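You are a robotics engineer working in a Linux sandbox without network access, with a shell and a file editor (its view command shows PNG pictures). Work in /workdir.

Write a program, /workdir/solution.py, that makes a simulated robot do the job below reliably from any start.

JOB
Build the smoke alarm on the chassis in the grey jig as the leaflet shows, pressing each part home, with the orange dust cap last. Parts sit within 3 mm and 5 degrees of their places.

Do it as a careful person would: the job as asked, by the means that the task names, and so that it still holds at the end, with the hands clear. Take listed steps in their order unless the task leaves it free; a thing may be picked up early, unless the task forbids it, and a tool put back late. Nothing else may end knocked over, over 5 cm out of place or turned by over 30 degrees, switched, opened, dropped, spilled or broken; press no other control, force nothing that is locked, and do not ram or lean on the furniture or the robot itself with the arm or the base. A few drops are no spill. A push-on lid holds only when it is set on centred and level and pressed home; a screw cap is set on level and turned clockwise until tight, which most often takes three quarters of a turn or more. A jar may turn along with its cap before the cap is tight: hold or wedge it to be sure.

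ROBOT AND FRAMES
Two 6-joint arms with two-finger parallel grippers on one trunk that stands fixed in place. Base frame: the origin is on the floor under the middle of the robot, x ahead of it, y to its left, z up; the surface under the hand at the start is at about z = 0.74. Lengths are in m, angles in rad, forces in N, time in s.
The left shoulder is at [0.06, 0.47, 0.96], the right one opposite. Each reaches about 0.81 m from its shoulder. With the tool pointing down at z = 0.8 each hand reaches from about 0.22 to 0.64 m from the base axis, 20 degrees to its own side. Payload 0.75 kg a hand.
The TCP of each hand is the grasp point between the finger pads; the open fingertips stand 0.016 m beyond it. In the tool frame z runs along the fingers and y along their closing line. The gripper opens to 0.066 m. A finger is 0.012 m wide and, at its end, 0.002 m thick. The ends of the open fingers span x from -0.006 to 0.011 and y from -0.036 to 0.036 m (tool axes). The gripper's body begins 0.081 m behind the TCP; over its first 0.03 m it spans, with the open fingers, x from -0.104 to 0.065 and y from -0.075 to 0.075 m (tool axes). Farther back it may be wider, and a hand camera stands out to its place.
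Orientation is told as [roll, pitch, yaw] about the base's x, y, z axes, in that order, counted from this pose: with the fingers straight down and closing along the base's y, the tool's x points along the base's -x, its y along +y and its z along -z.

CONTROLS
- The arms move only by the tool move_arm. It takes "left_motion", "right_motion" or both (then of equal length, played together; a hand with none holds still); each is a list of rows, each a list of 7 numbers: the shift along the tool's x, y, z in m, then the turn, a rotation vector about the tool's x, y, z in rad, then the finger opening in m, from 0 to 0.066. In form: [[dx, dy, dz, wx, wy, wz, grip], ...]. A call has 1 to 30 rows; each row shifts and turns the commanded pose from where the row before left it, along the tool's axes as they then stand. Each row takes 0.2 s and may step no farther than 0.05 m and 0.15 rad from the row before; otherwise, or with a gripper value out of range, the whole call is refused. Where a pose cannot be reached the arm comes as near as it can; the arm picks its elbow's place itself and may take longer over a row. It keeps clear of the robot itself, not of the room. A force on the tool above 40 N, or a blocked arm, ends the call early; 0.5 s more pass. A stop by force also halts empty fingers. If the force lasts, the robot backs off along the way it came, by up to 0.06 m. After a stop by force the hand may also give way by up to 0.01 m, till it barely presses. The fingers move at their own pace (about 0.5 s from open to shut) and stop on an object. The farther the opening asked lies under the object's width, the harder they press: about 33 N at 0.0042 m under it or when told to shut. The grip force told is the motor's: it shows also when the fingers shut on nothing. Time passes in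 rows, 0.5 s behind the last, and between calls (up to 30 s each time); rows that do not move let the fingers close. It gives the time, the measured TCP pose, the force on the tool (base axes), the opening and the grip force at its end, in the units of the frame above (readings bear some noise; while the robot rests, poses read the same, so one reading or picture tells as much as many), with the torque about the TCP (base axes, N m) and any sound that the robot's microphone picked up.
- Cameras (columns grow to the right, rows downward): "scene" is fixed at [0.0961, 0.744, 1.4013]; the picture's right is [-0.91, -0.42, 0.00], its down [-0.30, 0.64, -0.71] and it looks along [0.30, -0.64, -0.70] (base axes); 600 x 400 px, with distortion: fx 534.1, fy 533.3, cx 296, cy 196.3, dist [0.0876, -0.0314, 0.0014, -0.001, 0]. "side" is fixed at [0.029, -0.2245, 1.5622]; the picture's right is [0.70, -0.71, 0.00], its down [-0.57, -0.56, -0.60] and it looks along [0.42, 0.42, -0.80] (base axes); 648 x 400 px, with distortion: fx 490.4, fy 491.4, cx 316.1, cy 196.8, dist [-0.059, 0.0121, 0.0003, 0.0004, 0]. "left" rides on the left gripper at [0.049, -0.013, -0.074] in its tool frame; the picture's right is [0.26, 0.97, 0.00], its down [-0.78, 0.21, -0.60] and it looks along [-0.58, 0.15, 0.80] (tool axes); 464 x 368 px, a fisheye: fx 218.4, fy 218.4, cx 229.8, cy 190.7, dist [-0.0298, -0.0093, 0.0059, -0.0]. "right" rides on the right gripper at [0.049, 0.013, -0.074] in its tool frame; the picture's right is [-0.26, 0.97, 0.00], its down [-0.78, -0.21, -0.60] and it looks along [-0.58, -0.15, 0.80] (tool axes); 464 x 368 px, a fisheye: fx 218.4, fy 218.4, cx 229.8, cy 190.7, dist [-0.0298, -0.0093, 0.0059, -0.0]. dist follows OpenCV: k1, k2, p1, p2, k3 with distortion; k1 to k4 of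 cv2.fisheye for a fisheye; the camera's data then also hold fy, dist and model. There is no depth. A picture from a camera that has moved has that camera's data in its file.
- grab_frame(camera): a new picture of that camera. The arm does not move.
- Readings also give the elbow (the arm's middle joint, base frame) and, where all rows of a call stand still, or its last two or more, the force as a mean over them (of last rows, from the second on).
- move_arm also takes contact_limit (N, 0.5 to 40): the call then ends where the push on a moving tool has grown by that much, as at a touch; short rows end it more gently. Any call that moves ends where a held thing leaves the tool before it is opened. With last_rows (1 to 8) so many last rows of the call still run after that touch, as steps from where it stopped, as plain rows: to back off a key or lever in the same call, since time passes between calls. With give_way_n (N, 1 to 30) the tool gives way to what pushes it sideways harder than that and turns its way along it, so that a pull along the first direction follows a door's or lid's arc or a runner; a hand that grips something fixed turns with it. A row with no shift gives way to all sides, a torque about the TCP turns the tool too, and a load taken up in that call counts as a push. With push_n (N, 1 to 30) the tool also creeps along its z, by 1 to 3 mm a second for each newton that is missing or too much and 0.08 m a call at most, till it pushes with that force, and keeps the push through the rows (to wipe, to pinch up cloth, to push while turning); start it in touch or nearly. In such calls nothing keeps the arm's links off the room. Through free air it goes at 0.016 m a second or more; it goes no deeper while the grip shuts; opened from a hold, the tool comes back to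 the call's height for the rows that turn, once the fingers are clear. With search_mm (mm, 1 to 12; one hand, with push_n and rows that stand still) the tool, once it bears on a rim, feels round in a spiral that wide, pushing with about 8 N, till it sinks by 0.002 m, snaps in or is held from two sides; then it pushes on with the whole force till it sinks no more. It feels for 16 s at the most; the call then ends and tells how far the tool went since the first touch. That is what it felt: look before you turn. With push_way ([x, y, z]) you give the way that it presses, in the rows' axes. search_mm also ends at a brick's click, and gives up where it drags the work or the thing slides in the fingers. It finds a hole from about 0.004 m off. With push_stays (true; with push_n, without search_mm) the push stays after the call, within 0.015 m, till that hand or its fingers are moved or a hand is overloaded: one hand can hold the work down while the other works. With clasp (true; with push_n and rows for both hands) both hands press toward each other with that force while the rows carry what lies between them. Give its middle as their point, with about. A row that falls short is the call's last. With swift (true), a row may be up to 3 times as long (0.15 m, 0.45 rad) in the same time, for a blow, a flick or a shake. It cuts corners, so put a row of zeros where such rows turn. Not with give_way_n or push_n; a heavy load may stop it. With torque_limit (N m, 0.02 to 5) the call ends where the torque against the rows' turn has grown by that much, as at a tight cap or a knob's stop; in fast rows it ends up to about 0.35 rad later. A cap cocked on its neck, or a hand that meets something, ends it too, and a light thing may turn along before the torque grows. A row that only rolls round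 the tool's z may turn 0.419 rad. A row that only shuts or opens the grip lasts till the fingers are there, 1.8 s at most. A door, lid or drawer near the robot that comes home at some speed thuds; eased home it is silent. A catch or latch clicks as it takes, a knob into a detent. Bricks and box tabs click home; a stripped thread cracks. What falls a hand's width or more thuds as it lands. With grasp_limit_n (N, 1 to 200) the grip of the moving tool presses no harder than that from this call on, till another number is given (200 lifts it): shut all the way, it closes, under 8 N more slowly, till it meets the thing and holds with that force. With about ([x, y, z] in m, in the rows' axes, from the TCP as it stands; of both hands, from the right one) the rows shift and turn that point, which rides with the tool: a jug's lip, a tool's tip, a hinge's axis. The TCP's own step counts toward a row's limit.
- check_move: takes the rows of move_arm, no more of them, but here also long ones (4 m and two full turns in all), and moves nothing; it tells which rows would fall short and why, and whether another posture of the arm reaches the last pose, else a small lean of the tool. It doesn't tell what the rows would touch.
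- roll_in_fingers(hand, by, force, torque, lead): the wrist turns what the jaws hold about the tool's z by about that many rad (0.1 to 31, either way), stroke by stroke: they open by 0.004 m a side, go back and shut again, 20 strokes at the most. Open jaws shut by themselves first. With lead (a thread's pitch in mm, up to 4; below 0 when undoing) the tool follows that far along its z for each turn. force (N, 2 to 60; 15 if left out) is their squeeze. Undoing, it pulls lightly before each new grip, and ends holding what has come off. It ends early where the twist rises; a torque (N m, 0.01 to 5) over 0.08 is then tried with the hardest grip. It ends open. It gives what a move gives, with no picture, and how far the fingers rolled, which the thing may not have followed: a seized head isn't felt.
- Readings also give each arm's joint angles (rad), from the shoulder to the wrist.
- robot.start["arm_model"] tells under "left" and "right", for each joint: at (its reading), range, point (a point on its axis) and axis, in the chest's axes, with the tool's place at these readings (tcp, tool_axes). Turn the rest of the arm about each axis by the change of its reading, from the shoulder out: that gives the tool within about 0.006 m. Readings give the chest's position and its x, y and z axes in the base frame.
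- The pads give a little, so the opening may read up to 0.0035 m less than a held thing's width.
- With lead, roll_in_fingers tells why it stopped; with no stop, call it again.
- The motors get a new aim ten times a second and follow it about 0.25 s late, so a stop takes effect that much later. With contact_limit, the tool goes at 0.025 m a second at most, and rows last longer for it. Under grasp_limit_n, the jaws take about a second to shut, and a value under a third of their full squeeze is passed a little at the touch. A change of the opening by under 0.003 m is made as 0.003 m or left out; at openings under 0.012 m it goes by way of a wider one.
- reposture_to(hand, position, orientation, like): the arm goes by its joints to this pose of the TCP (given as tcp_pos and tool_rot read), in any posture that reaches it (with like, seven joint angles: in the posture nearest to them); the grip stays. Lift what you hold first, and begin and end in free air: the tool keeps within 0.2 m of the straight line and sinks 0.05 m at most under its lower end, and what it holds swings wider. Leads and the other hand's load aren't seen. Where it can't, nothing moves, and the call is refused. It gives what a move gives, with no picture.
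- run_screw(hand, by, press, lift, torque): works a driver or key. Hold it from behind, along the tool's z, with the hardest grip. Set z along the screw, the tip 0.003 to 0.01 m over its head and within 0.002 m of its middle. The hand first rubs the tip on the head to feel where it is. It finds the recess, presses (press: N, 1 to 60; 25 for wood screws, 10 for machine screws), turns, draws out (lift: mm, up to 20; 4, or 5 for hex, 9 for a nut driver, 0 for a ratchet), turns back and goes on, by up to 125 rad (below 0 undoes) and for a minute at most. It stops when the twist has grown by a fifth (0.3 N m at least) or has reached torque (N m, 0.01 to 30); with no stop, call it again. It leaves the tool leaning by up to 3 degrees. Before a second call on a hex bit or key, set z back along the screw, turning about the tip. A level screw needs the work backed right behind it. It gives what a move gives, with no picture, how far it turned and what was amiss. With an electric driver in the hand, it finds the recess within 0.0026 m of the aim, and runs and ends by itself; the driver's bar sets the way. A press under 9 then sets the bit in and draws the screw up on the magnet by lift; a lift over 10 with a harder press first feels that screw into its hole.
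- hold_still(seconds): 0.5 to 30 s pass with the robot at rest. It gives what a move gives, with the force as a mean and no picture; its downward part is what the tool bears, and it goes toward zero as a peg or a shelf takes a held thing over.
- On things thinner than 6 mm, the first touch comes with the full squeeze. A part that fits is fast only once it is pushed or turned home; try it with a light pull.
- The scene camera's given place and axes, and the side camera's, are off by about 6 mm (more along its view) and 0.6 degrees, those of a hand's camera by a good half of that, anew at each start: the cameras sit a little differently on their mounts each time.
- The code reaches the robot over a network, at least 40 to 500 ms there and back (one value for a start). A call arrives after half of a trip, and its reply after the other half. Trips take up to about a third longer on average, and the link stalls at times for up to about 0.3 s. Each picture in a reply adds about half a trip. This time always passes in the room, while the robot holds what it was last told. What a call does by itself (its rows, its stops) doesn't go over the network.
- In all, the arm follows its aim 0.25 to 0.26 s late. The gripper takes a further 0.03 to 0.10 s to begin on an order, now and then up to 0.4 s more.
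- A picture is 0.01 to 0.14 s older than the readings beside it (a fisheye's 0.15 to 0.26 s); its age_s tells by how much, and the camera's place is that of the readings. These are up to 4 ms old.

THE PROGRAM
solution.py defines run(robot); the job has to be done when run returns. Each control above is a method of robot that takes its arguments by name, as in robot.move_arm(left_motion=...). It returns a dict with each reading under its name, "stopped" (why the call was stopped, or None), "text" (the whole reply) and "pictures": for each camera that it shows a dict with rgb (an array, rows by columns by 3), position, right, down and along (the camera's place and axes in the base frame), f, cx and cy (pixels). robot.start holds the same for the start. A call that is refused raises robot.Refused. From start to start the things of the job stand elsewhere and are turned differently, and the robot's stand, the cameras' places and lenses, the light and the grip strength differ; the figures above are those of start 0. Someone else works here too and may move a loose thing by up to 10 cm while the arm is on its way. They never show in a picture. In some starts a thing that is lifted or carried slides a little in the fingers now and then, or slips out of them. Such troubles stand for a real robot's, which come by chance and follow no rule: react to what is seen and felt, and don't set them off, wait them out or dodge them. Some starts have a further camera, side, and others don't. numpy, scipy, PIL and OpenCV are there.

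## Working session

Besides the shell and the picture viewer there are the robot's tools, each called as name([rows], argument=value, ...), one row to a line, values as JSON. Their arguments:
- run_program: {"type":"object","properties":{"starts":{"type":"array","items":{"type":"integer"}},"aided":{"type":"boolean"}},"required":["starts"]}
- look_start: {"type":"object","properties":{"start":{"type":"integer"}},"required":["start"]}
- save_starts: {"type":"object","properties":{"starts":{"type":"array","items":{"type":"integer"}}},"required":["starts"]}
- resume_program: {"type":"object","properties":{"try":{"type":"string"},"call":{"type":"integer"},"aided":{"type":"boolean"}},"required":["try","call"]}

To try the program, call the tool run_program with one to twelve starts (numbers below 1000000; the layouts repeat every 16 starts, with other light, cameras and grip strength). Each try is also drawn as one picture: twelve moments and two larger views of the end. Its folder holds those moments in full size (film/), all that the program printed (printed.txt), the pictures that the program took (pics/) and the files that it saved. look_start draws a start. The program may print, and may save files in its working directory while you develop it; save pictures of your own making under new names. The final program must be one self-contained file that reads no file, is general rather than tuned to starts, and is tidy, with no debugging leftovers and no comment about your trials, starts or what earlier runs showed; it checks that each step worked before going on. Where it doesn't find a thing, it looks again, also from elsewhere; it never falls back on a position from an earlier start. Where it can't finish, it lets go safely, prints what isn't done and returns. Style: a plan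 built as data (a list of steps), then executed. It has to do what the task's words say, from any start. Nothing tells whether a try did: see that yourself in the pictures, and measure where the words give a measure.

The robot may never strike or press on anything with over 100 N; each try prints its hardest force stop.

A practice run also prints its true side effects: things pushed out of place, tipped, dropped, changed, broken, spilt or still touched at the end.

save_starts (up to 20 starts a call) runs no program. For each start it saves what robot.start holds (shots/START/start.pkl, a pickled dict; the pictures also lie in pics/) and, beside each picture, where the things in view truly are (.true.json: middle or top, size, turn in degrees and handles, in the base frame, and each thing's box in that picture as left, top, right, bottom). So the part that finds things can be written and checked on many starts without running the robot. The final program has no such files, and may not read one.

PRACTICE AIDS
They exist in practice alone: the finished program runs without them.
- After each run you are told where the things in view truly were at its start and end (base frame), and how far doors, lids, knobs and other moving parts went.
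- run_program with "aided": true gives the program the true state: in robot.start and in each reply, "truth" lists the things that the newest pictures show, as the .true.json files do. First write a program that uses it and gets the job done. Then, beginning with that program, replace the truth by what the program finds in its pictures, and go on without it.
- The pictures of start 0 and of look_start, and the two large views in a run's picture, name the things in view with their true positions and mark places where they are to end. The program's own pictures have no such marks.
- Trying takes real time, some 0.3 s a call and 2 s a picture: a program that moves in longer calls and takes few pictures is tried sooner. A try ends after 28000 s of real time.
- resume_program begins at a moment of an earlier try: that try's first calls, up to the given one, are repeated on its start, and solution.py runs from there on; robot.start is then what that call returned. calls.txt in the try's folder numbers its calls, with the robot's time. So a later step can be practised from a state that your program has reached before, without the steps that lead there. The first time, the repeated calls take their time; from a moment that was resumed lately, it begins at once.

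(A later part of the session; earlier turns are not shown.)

View /workdir/v/a.png

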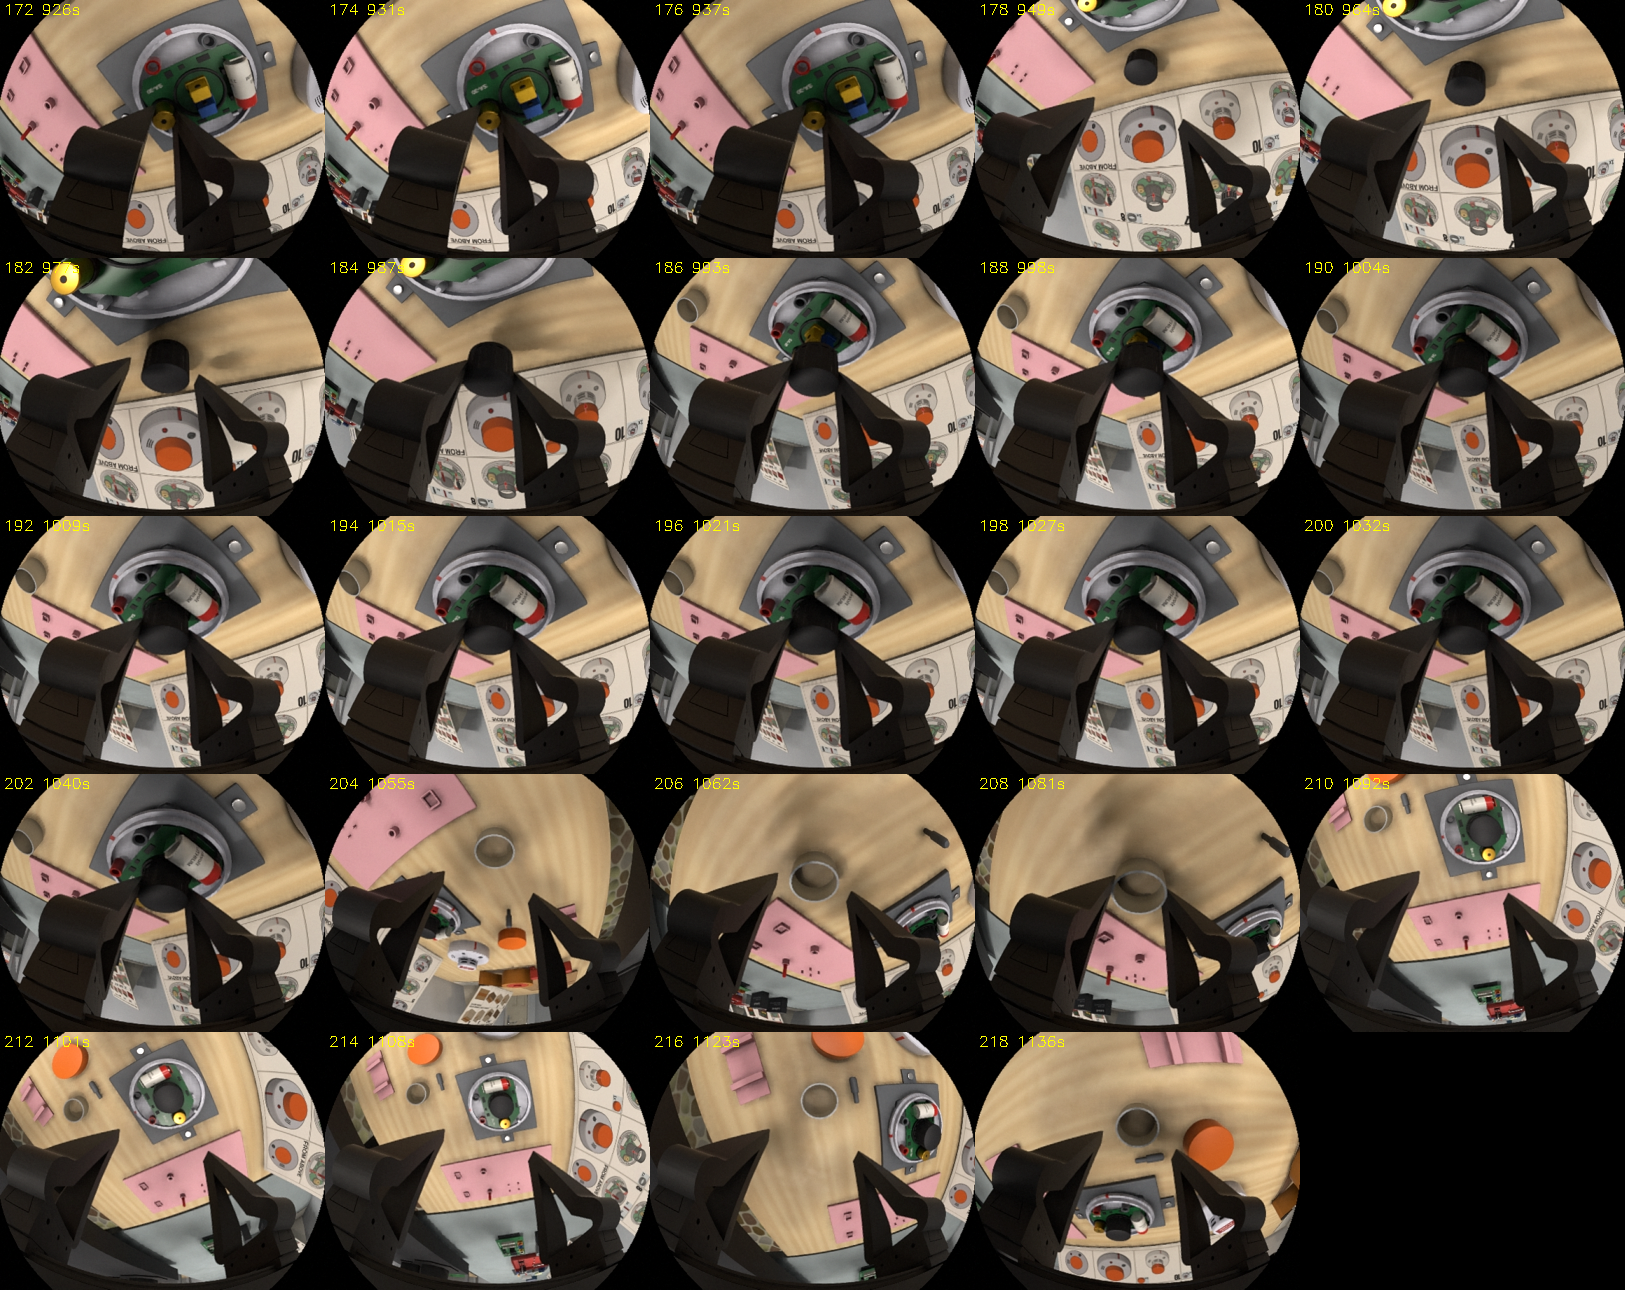

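```bash
cd /workdir && cmp solution.py final_A.py && wc -l src/*.py && cat src/j_fitter.py
```

```text
   157 src/a_geometry.py
   463 src/b_vision.py
   190 src/c_models.py
   238 src/d_world.py
   287 src/e_hand.py
   170 src/f_planner.py
   118 src/g_survey.py
   100 src/h_bench.py
   215 src/i_scout.py
   497 src/j_fitter.py
  2435 total
from i_scout import *  # dev

# ---------------------------------------------------------------- the plan


@dataclass
class Step:
    """One part to fit, with its lengths in mm and its forces in N.

    The seat is in the carrier's frame. The part meets its socket `travel` above the seat and is above
    all that it goes over from `clear` on. It is pushed in while it is held, with one force after another.
    If that does not bring it home, it is pressed at `top`, by fingertips `straddle` apart.
    """
    kind: Kind
    carrier: Kind
    seat: tuple
    travel: float
    clear: float
    pushes: tuple
    top: tuple = ()
    straddle: float = 0
    snaps: bool = True
    lying: bool = False

    def __post_init__(self):
        self.seat = frame(rx(-np.pi / 2 * self.lying), np.array(self.seat) * MM)
        self.travel, self.clear, self.straddle = self.travel * MM, self.clear * MM, self.straddle * MM
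        self.top = np.array(self.top) * MM
        self.lean = (23 if self.pushes is FIRM else 45) * DEG


LIGHT, FIRM = (8,), (13, 20, 27)
PLAN = [
    Step(BOARD, CHASSIS, (0, 0, 20.5), travel=6, clear=9, pushes=(), top=(0, 0, 5.5)),
    Step(SENSOR, BOARD, (0, -6.8, 1.6), travel=4, clear=4, pushes=FIRM, top=(0, 0, 16)),
    Step(EMITTER, BOARD, (0, 6.8, 1.6), travel=4, clear=14, pushes=FIRM, top=(0, 0, 16)),
    Step(CELL, BOARD, (-30.5, 0, 10.7), travel=9, clear=12, pushes=FIRM, top=(0, -8, 0), lying=True),
    Step(HORN, BOARD, (30.6, 0, 1.6), travel=4, clear=4, pushes=FIRM, top=(0, 0, 14)),
    Step(CHAMBER, BOARD, (0, 0, 1.6), travel=3, clear=17, pushes=FIRM, top=(0, 0, 25.7)),
    Step(SCREEN, CHAMBER, (0, 0, 2.2), travel=23, clear=24, pushes=LIGHT, top=(0, 0, 19), straddle=34.5, snaps=False),
    Step(PIPE, CHASSIS, (19.55, -33.85, 16.8), travel=12.4, clear=13, pushes=LIGHT, snaps=False),
    Step(PLUNGER, CHASSIS, (-19.55, -33.85, 16.8), travel=12.4, clear=13, pushes=LIGHT, snaps=False),
    Step(COVER, CHASSIS, (0, 0, 17.4), travel=6.5, clear=33, pushes=LIGHT, top=(0, 0, 49)),
    Step(CAP, COVER, (0, 0, 30), travel=19, clear=19, pushes=LIGHT, top=(0, 0, 20.8)),
]

# ---------------------------------------------------------------- taking parts and fitting them

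SLIDE = spread([MM, 0.15 * MM, MM], [1, 4, 1])
AIMS = np.array([(0, 0), (0, 0), (1.2, 0), (-1.2, 0), (0, 1), (0, -1), (2.2, 0), (-2.2, 0)]) * MM


class Fitter(Scout):
    def __init__(self, robot):
        super().__init__(robot, [step.kind for step in PLAN])
        self.start_afresh()

    def start_afresh(self):
        self.shunned, self.presses, self.misses, self.pressed_fully = [], 0, 0, False
        for hand in self.hands:
            hand.snapped = hand.popped = False

    def seat(self, step):
        return self.things[step.carrier].pose @ step.seat

    def offset(self, step):
        """The part's shift from its seat in the base's axes, and the angle between them."""
        pose, seat = self.things[step.kind].world_pose(), self.seat(step)
        angle = norm(logm(step.kind.alike(pose)[:, :3, :3] @ seat[:3, :3].T)).min()
        return pose[:3, 3] - seat[:3, 3], angle_between(pose[:3, 2], seat[:3, 2]) if step.kind.round else angle

    def height(self, step):
        return self.offset(step)[0][2]

    def sits(self, step, high, aside=2.8 * MM):
        """Whether the part is in its socket, at most that high over its seat."""
        shift, angle = self.offset(step)
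        level = angle * min(step.kind.radius, 0.04) < high or step.kind.slender and angle < 20 * DEG
        return norm(shift[:2]) < aside and -max(step.travel, 6 * MM) < shift[2] < high and level

    def heard_snap(self):
        return any(hand.snapped for hand in self.hands)

    def heard_pop(self):
        return any(hand.popped for hand in self.hands)

    # Taking and setting down

    def pick(self, part, transfer):
        hand, pinch = transfer.hand, transfer.pinch

        def aim(height=0.0):
            return raised(part.pose @ transfer.grasp, height)

        def watch():
            if not hand.look().observe(part, self.near(part.middle), least=0.3):
                raise Setback(f"the {part.name} is not where it was")

        def approach(height, tolerance):
            held_up = hand.lower(lambda: aim(height), tolerance, radius=0.015)
            if held_up and hand.pose()[2, 3] > aim()[2, 3] + 5 * MM:
                self.note_snag(hand)
                hand.relax()
                raise Setback(f"something is in the way at the {part.name}")

        hand.grip = pinch.opening
        self.shunned.append(aim())
        top = part.top - aim()[2, 3]
        self.travel(hand, aim(top + 0.025))
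        watch()
        hand.go(aim(top + 0.008), stride=0.006, still=2)
        watch()
        approach(0.005, 1.5 * MM)
        hand.look().observe(part, self.near(part.middle))
        approach(0, 0.8 * MM)
        if hand.pose()[2, 3] < aim()[2, 3] - 2 * MM:
            hand.go(aim(0.005), stride=0.003, still=2)
            approach(0, MM)
        hand.set_grip(0, grasp_limit_n=pinch.squeeze)
        trace("gripped", hand.gap / MM, "hand in part", (inv(part.pose) @ hand.pose())[:3, 3] / MM, (aim()[:3, 3] - hand.pose()[:3, 3]) / MM, "lean", lean_of(hand.pose()) / DEG)  # dev
        hand.pinch = pinch
        if not hand.grips():
            raise Setback(f"the fingers missed the {part.name}")
        hand.take(part)
        self.felt = bare_table()
        hand.look().observe(part, self.near(hand.pose()[:3, 3]))
        if hand.snapped:
            return self.release(hand)
        hand.go(raised(hand.pose(), 0.03), stride=0.01)
        try:
            self.gauge(hand, hand.in_camera(SLIDE, MM))
        except Setback:
            hand.check_grip()
            self.gauge_again(hand)

    def gauge(self, hand, leeway):
        """Measures how the part lies in the fingers."""
        part, view = hand.held, hand.look()
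        hand.check_grip()
        for slide in leeway, hand.in_camera(12 * SLIDE, 4 * MM):
            fit = view.match(part, self.near(hand.pose()[:3, 3]), slide)
            if fit.edges >= (0.45 if view.shift(part, fit) < 2 else 0.6) and fit.colour > 0.3:
                self.belief.widen(part, slide)
                view.accept(part, fit)
                trace("in hand", apply(hand.in_hand(), hand.pinch.point) / MM, hand.in_hand()[:3, 2], hand.gap / MM); trace_truth(self, part)  # dev
                return
        raise Setback(f"the {part.name} has turned in the fingers")

    def has_slid(self, hand, view):
        """Whether the picture suggests that the part has moved in the fingers."""
        part = hand.held
        hand.check_grip()
        fit = view.match(part, self.near(hand.pose()[:3, 3]), hand.in_camera(SLIDE, 2 * MM))
        trace("SLID?", view.shift(part, fit), fit.edges)  # dev
        return view.shift(part, fit) > 2.5 or fit.edges < 0.4

    def gauge_again(self, hand):
        """Measures the part in the fingers over a plain patch of the table."""
        spots = self.free_spots(0.03)
        poses = frame(hand.pose()[:3, :3], spots + 0.045 * UP)
        sight = hand.pose()[:3, 3] - hand.camera()[:3, 3]
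        poses[:, :2, 3] += sight[:2] / sight[2] * 0.053
        cost = posture_cost(hand, poses, self.relief(), OPEN) + 10 * norm(spots - hand.pose()[:3, 3])
        if np.isfinite(cost).any():
            self.travel(hand, poses[cost.argmin()])
        self.gauge(hand, hand.in_camera(2 * SLIDE, 3 * MM))

    def release(self, hand):
        """Opens as widely as there is room for, and lifts the fingers clear of the part."""
        part, relief, opening = hand.held, self.relief(), hand.pinch.opening
        while opening > hand.pinch.width + RELEASE and relief.clearance(hand.pose(), finger_cloud(opening), 3) < 0:
            opening -= 2 * MM
        hand.relax()
        hand.let_go(spread(MM, 2))
        hand.set_grip(opening)
        hand.go(raised(hand.pose(), max(part.top - hand.pose()[2, 3], 0) + 0.02), stride=0.008, free=False)

    def put_down(self, hand, stops):
        """Sets the held part down at the easiest of the stops, else on any free patch, else where it was taken."""
        kind, relief, opening = hand.held.kind, self.relief(), hand.pinch.width + RELEASE
        turns = [rz(yaw * DEG) @ R @ hand.in_hand()[:3, :3]
                 for R in (hand.pose()[:3, :3], DOWN) for yaw in range(0, 360, 60)]
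        anyhow = [frame(R, (*(spot - R @ kind.middle)[:2], TABLE - (kind.points @ R[2]).min()))
                  for spot in self.free_spots(kind.radius + 0.018) for R in turns]
        for poses, bound in ([kind.alike(stop) for stop in stops], 50), (anyhow, 50), (hand.taken_from, np.inf):
            poses = hand.pose_for(np.reshape(poses, (-1, 4, 4)))
            gap = np.maximum(TABLE + MM - lowest(poses, finger_cloud(opening)), 0)
            poses[:, 2, 3] += gap
            cost = posture_cost(hand, poses, relief, opening) + (gap / (1.5 * MM)) ** 2
            if (cost < bound).any():
                pose, target = poses[cost.argmin()], poses[cost.argmin()] @ hand.in_hand()
                trace("put down", kind.name, pose[:3, 3] / MM, gap[cost.argmin()] / MM, cost.min())  # dev
                break
        else:
            raise Setback(f"there is no place for the {kind.name}")
        self.travel(hand, raised(pose, 0.02))
        with contextlib.suppress(Setback):
            if self.has_slid(hand, hand.look()):
                self.gauge(hand, hand.in_camera(2 * SLIDE, 3 * MM))
        hand.go(raised(hand.pose_for(target), 0.007), stride=0.006, still=2)
        hand.lower(lambda: raised(hand.pose_for(target), -3 * MM), 3 * MM, 3 * MM, hand.in_hand()[:3, 3])
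        self.release(hand)

    def free_spots(self, radius, without=None):
        """Places on the table, if possible near the chassis, with nothing within about the radius."""
        bare = cv2.erode(self.open_table.astype(np.uint8), disc(radius / PITCH / 2 + 2)) > 0
        spots, relief = GRID[::6, ::6][bare[::6, ::6]], self.relief(without)
        spots = spots[spots[:, 0] > self.table_edge() + 0.045]
        off_centre = np.abs((spots - (0.42, self.base.middle[1], TABLE)) / (0.16, 0.24, 1)).max(1)
        for room, area in (radius, 1), (radius, 1.4), (0.75 * radius, 1.4):
            free = spots[(off_centre < area) & (relief.height(spots, int(room / MM)) < TABLE + MM)]
            if len(free):
                break
        return free

    def stops(self, part, downs):
        """Poses on free patches of the table where the part could be taken anew."""
        kind, spots = part.kind, self.free_spots(part.kind.radius + 0.018, part)
        chosen = list(spots[np.argsort(norm(spots - (0.33, 0, TABLE)))[:1]])
        while 0 < len(chosen) < min(9, len(spots)):
            chosen.append(spots[norm(spots[:, None] - chosen).min(1).argmax()])
        return [kind.resting(np.array(down), yaw, spot) for spot in chosen for down in set(map(tuple, downs))
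                for yaw in ([0] if kind.round and down[2] else np.arange(0, 360, 22.5) * DEG)]

    def fetch(self, step):
        """Picks the part up, and sets it down again at a stop if it cannot go in as it is held."""
        part = self.things[step.kind]
        down = part.nearest_rest()[0]
        stops = self.stops(part, [down, part.kind.rests[0], ON_BACK if down is ON_HEAD else STANDING])
        transfer = plan_transfer(self.hands, part, self.seat(step), step.lean, stops, self.relief(part), self.shunned)
        if transfer is None:
            raise Setback(f"no hand can take the {part.name}")
        self.pick(part, transfer)
        if part.holder and transfer.stop is not None:
            self.put_down(transfer.hand, [transfer.stop])
            self.shunned.pop()

    # Fitting

    def insert(self, hand, step):
        """Lowers the held part into its socket and lets go; if it stays on the rim, lifts it for another try."""
        seats = step.kind.alike(self.seat(step))
        cost = fitting_cost(hand, hand.pose_for(seats), self.relief(), hand.pinch, step.lean)
        trace("fitting cost", cost.min(), "lean", lean_of(hand.pose_for(seats[cost.argmin()])) / DEG)  # dev
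        if not cost.min() < 100:
            raise Setback(f"the {step.kind.name} cannot go in as it is held")
        spin = inv(self.seat(step)) @ seats[cost.argmin()]
        sight = hand.pose_for(seats[cost.argmin()]) @ inv(hand.fingers.pose)
        aside = rz(np.arctan2(sight[1, 2], sight[0, 2])) @ np.r_[AIMS[self.misses % len(AIMS)], 0]

        def aim(height):
            return shifted(hand.pose_for(self.seat(step) @ spin), aside + height * UP)

        def watch():
            self.observe_alarm(view := hand.look(), self.base.middle)
            hand.check_grip()
            trace("OFFSET", self.offset(step)[0] / MM, self.offset(step)[1] / DEG, hand.snapped); trace_truth(self, hand.held)  # dev
            return view

        self.travel(hand, aim(step.clear + 0.024))
        if self.has_slid(hand, watch()):
            self.gauge_again(hand)
            self.travel(hand, aim(step.clear + 0.024))
            watch()
        hand.go(aim(step.clear + 0.01), stride=0.006, still=2)
        watch()
        trace("DESCEND", aside / MM)  # dev
        foot, radius = hand.in_hand()[:3, 3], 0 if step.kind.round else step.kind.radius
        hand.lower(lambda: aim(-4 * MM), 0.5 * MM, step.travel + 5 * MM, foot, radius, watch)
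        hand.relax()
        watch()
        if hand.snapped or self.push_in(hand, step, aside):
            self.presses, self.pressed_fully = 0, False
            self.release(hand)
            if step.pushes is FIRM:
                self.things[step.kind].put(raised(self.seat(step) @ spin, MM), spread(MM, 2))
            return
        self.misses += 1
        hand.go(raised(hand.pose(), step.clear + 0.015 - self.height(step)), stride=0.006, free=False)
        if self.misses % 2:
            self.gauge_again(hand)

    def push_in(self, hand, step, aside):
        """Presses the held part, and rubs it into the socket if it stands high; tells whether it may be let go.

        The harder pushes may shift the part in the fingers, so its depth is judged before them.
        """
        depth = ((2.1 if step.pushes is FIRM else 3) + 0.25 * min(self.misses, 6)) * MM

        def is_within(high):
            shift = self.offset(step)[0]
            return hand.snapped or shift[2] < high and norm(shift[:2]) < 4.5 * MM

        def push(move, force, *arguments):
            if hand.snapped:
                return
            move(force, hand.in_hand()[:3, 3], *arguments)
            self.observe_alarm(hand.look(), self.base.middle)
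            hand.check_grip()
            trace("DEPTH", self.offset(step)[0] / MM, hand.snapped); trace_truth(self, hand.held)  # dev
            if hand.popped:
                raise Setback("a part has come loose")

        for attempt, force in enumerate(step.pushes[:1] * 3):
            if not is_within(step.travel + 4 * MM) or attempt and is_within(depth):
                break
            if attempt:
                push(hand.rub, 4, np.clip(1.5 * (aside - self.offset(step)[0])[:2], -2.5 * MM, 2.5 * MM))
            push(hand.press, force)
        nearly, inside = is_within(depth + 0.6 * MM), is_within(depth)
        for force, warranted in zip(step.pushes[1:], (nearly, inside)):
            if warranted:
                push(hand.press, force)
        return inside or hand.snapped

    def press_home(self, step):
        """Presses on the part with the fingertips, harder and harder until it snaps or they slip."""
        part = self.things[step.kind]
        spin, lean = np.meshgrid(np.arange(0, 360, 15) * DEG, np.arange(-30, 31, 5) * DEG)
        poses = frame(rz(spin) @ ry(lean) @ DOWN, apply(part.pose, step.top) + 2 * MM * UP).reshape(-1, 4, 4)
        relief = self.relief(part)
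        cost = np.array([posture_cost(hand, poses, relief, step.straddle) + 3 * (lean.ravel() / 0.3) ** 2
                         + 0.2 * norm(hand.solve(poses)[0] - hand.joints) for hand in self.hands])
        index, best = np.unravel_index(cost.argmin(), cost.shape)
        hand, R = self.hands[index], poses[best, :3, :3]
        corner = np.array([-4 * MM * np.clip(R[2, 0] / 0.1, -1, 1), 0, 0])

        def aim(height):
            top = step.kind.alike(part.pose) @ np.r_[step.top, 1]
            return frame(R, top[top[:, 2].argmax(), :3] + height * UP - R @ corner)

        hand.grip = step.straddle
        self.presses += 1
        self.travel(hand, aim(0.022))
        self.observe_alarm(hand.look(), self.base.middle)
        hand.go(aim(0.008), stride=0.006, still=2)
        self.observe_alarm(hand.look(), self.base.middle)
        hand.lower(lambda: aim(-5 * MM), 0.8 * MM, 6 * MM, corner)
        touch = hand.pose()[:3, 3]
        trace("tip at", (touch - aim(0)[:3, 3]) / MM, "lean", lean_of(hand.pose()) / DEG)  # dev
        for force in (13, 20, 26, 31) if step.snaps else (10,):
            if not hand.snapped and norm((hand.pose()[:3, 3] - touch)[:2]) < 0.2 * step.kind.radius + MM:
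                hand.press(force, corner)
                self.pressed_fully |= force > 30
                trace("tip at", (hand.pose()[:3, 3] - aim(0)[:3, 3]) / MM, hand.snapped)  # dev
        hand.relax()
        hand.go(raised(hand.pose(), 0.03), stride=0.01, free=False)

    def stands_deep(self, step):
        """Whether a slender part stands on the bottom of its socket rather than on the rim, by views from the side."""
        part, lines, votes = self.things[step.kind], [-UP], 0
        pose, middle = part.pose, apply(self.seat(step), step.kind.middle)
        while abs(votes) < 2 and len(lines) < 4:
            view = self.look_at(middle, 0.05, unlike=lines)
            lines.append(view.sight(middle))
            self.observe_alarm(view, middle)
            proofs = []
            for height in 0, step.travel:
                part.tie(self.base, raised(self.seat(step), height), spread([0.4 * MM, 0.4 * MM, 0.8 * MM], 1.5))
                proofs.append(view.match(part, self.near(self.base.middle, 0.03)).proof)
            votes += 1 if proofs[0] > max(proofs[1], 0.3) else -1
            trace("DEEP?", proofs, np.arccos(-lines[-1][2]) / DEG); trace_truth(self, part)  # dev
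        part.put(pose, spread(2 * MM, 4))
        return votes > 0

    def seen_in_socket(self, step):
        """Whether two views show the part about where it was left, which is in its socket."""
        part, lines = self.things[step.kind], []
        part.put(part.pose, spread(2 * MM, 3))
        for distance in 0.05, 0.035:
            view = self.look_at(part.middle, distance + 0.8 * part.kind.radius, unlike=lines)
            lines.append(view.sight(part.middle))
            self.observe_alarm(view, part.middle)
            if not view.observe(part, self.near(part.middle)):
                return False
        trace("SEEN", self.offset(step)[0] / MM, self.offset(step)[1] / DEG); trace_truth(self, part)  # dev
        return self.sits(step, 4 * MM)

    def settle(self, step):
        """Notes the part as fitted; from now on it goes with its carrier."""
        part = self.things[step.kind]
        part.fitted = True
        part.tie(self.things[step.carrier], self.seat(step), spread([0.6 * MM, 0.6 * MM, 0.2 * MM], [0.2, 0.2, 1.5]))
        trace("DONE", step.kind.name, self.heard_snap()); trace_truth(self, part)  # dev

    def recover(self):
        """Gets the hands clear, and sets down what one of them still holds."""
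        for hand in self.hands:
            if hand in self.parked:
                continue
            hand.set_grip(hand.grip)
            if hand.held and not hand.grips():
                part = hand.held
                hand.let_go(spread(8 * MM, 20))
                part.pose = part.kind.resting(part.kind.rests[0], 0, part.middle, self.support(part.kind, part.middle))
            if hand.held and hand.snapped:
                self.release(hand)
            if not hand.held and hand.grip == 0 and hand.gap > 2 * MM:
                hand.set_grip(hand.gap + RELEASE)
            hand.go(raised(hand.pose(), max(TABLE + 0.07 - hand.pose()[2, 3], 0.01)), stride=0.01, free=False)
            if hand.held:
                self.put_down(hand, self.stops(hand.held, hand.held.kind.rests[:2]))

    def advance(self, step):
        """Makes the one move that the part's state calls for, or notes that it is home."""
        part = self.things[step.kind]
        if part.pose is None or norm(self.offset(step)[0]) > 0.02:
            for hand in self.hands:
                hand.snapped = False
        if part.holder:
            return self.insert(part.holder, step)
        at_socket = part.pose is not None and self.sits(step, 8 * MM, 5 * MM)
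        if self.heard_snap() or at_socket and step.kind.slender and self.stands_deep(step):
            return self.settle(step)
        if not (at_socket and step.snaps and self.seen_in_socket(step)):
            self.find(part)
        deep = self.sits(step, 2.8 * MM)
        if deep and (not step.snaps or self.pressed_fully and self.presses > 1):
            self.settle(step)
        elif self.sits(step, 7 * MM) and step.top.size and self.presses < 2 + deep:
            self.press_home(step)
        else:
            self.fetch(step)

    def refit(self):
        """After a pop, presses the parts that lie open once more, the last first, until one of them snaps."""
        if any(hand.held for hand in self.hands):
            self.recover()
        try:
            for step in reversed(PLAN):
                part = self.things[step.kind]
                if step.snaps and part.fitted and self.relief(part).height(part.middle, 4) < part.top:
                    self.start_afresh()
                    part.fitted = self.seen_in_socket(step)
                    if part.fitted:
                        self.press_home(step)
                        self.settle(step)
                    if self.heard_snap():
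                        break
        finally:
            self.start_afresh()

    def fit(self, step):
        """Works on the step until its part is home, or until a pop calls for a look at the earlier ones."""
        part = self.things[step.kind]
        self.start_afresh()
        self.persist(lambda: self.advance(step), lambda: part.fitted or self.heard_pop() and not self.heard_snap(), 24)
        if self.heard_pop():
            self.persist(self.refit, lambda: not self.heard_pop(), 3)

    def work_through(self, plan):
        """Takes the steps in their order, and again those whose parts have come out."""
        for _ in range(len(plan) + 6):
            due = [step for step in plan if not self.things[step.kind].fitted]
            if not due:
                return
            self.fit(due[0])
        raise Setback("parts kept coming loose")

    def persist(self, move, done, tries):
        """Repeats a move until it has done its work, recovering from each setback."""
        reason = "it took too many moves"
        for _ in range(tries):
            try:
                move()
            except (Setback, ValueError, cv2.error) as setback:
                reason = setback
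                trace("SETBACK", setback, "" if isinstance(setback, Setback) else traceback.format_exc())  # dev
                with contextlib.suppress(Setback):
                    self.recover()
            if done():
                return
        raise Setback(reason)

    def withdraw(self):
        """Leaves the hands empty and clear."""
        with contextlib.suppress(Setback):
            if any(hand.held for hand in self.hands):
                self.recover()
        for hand in self.hands:
            with contextlib.suppress(Setback):
                if hand.held:
                    self.release(hand)
                self.park(hand)


def run(robot):
    robot = Spy(robot)  # dev
    fitter = Fitter(robot)
    try:
        fitter.persist(fitter.survey, lambda: fitter.open_table is not None, 3)
        fitter.fit = dev_fit(fitter); PLAN[:] = dev_plan(fitter, PLAN)  # dev
        fitter.work_through(PLAN)
    except Setback as reason:
        print(f"Stopped, because {reason}. Not fitted:", ", ".join(p.name for p in fitter.parts if not p.fitted))
    fitter.withdraw()
    trace_end()  # dev
```

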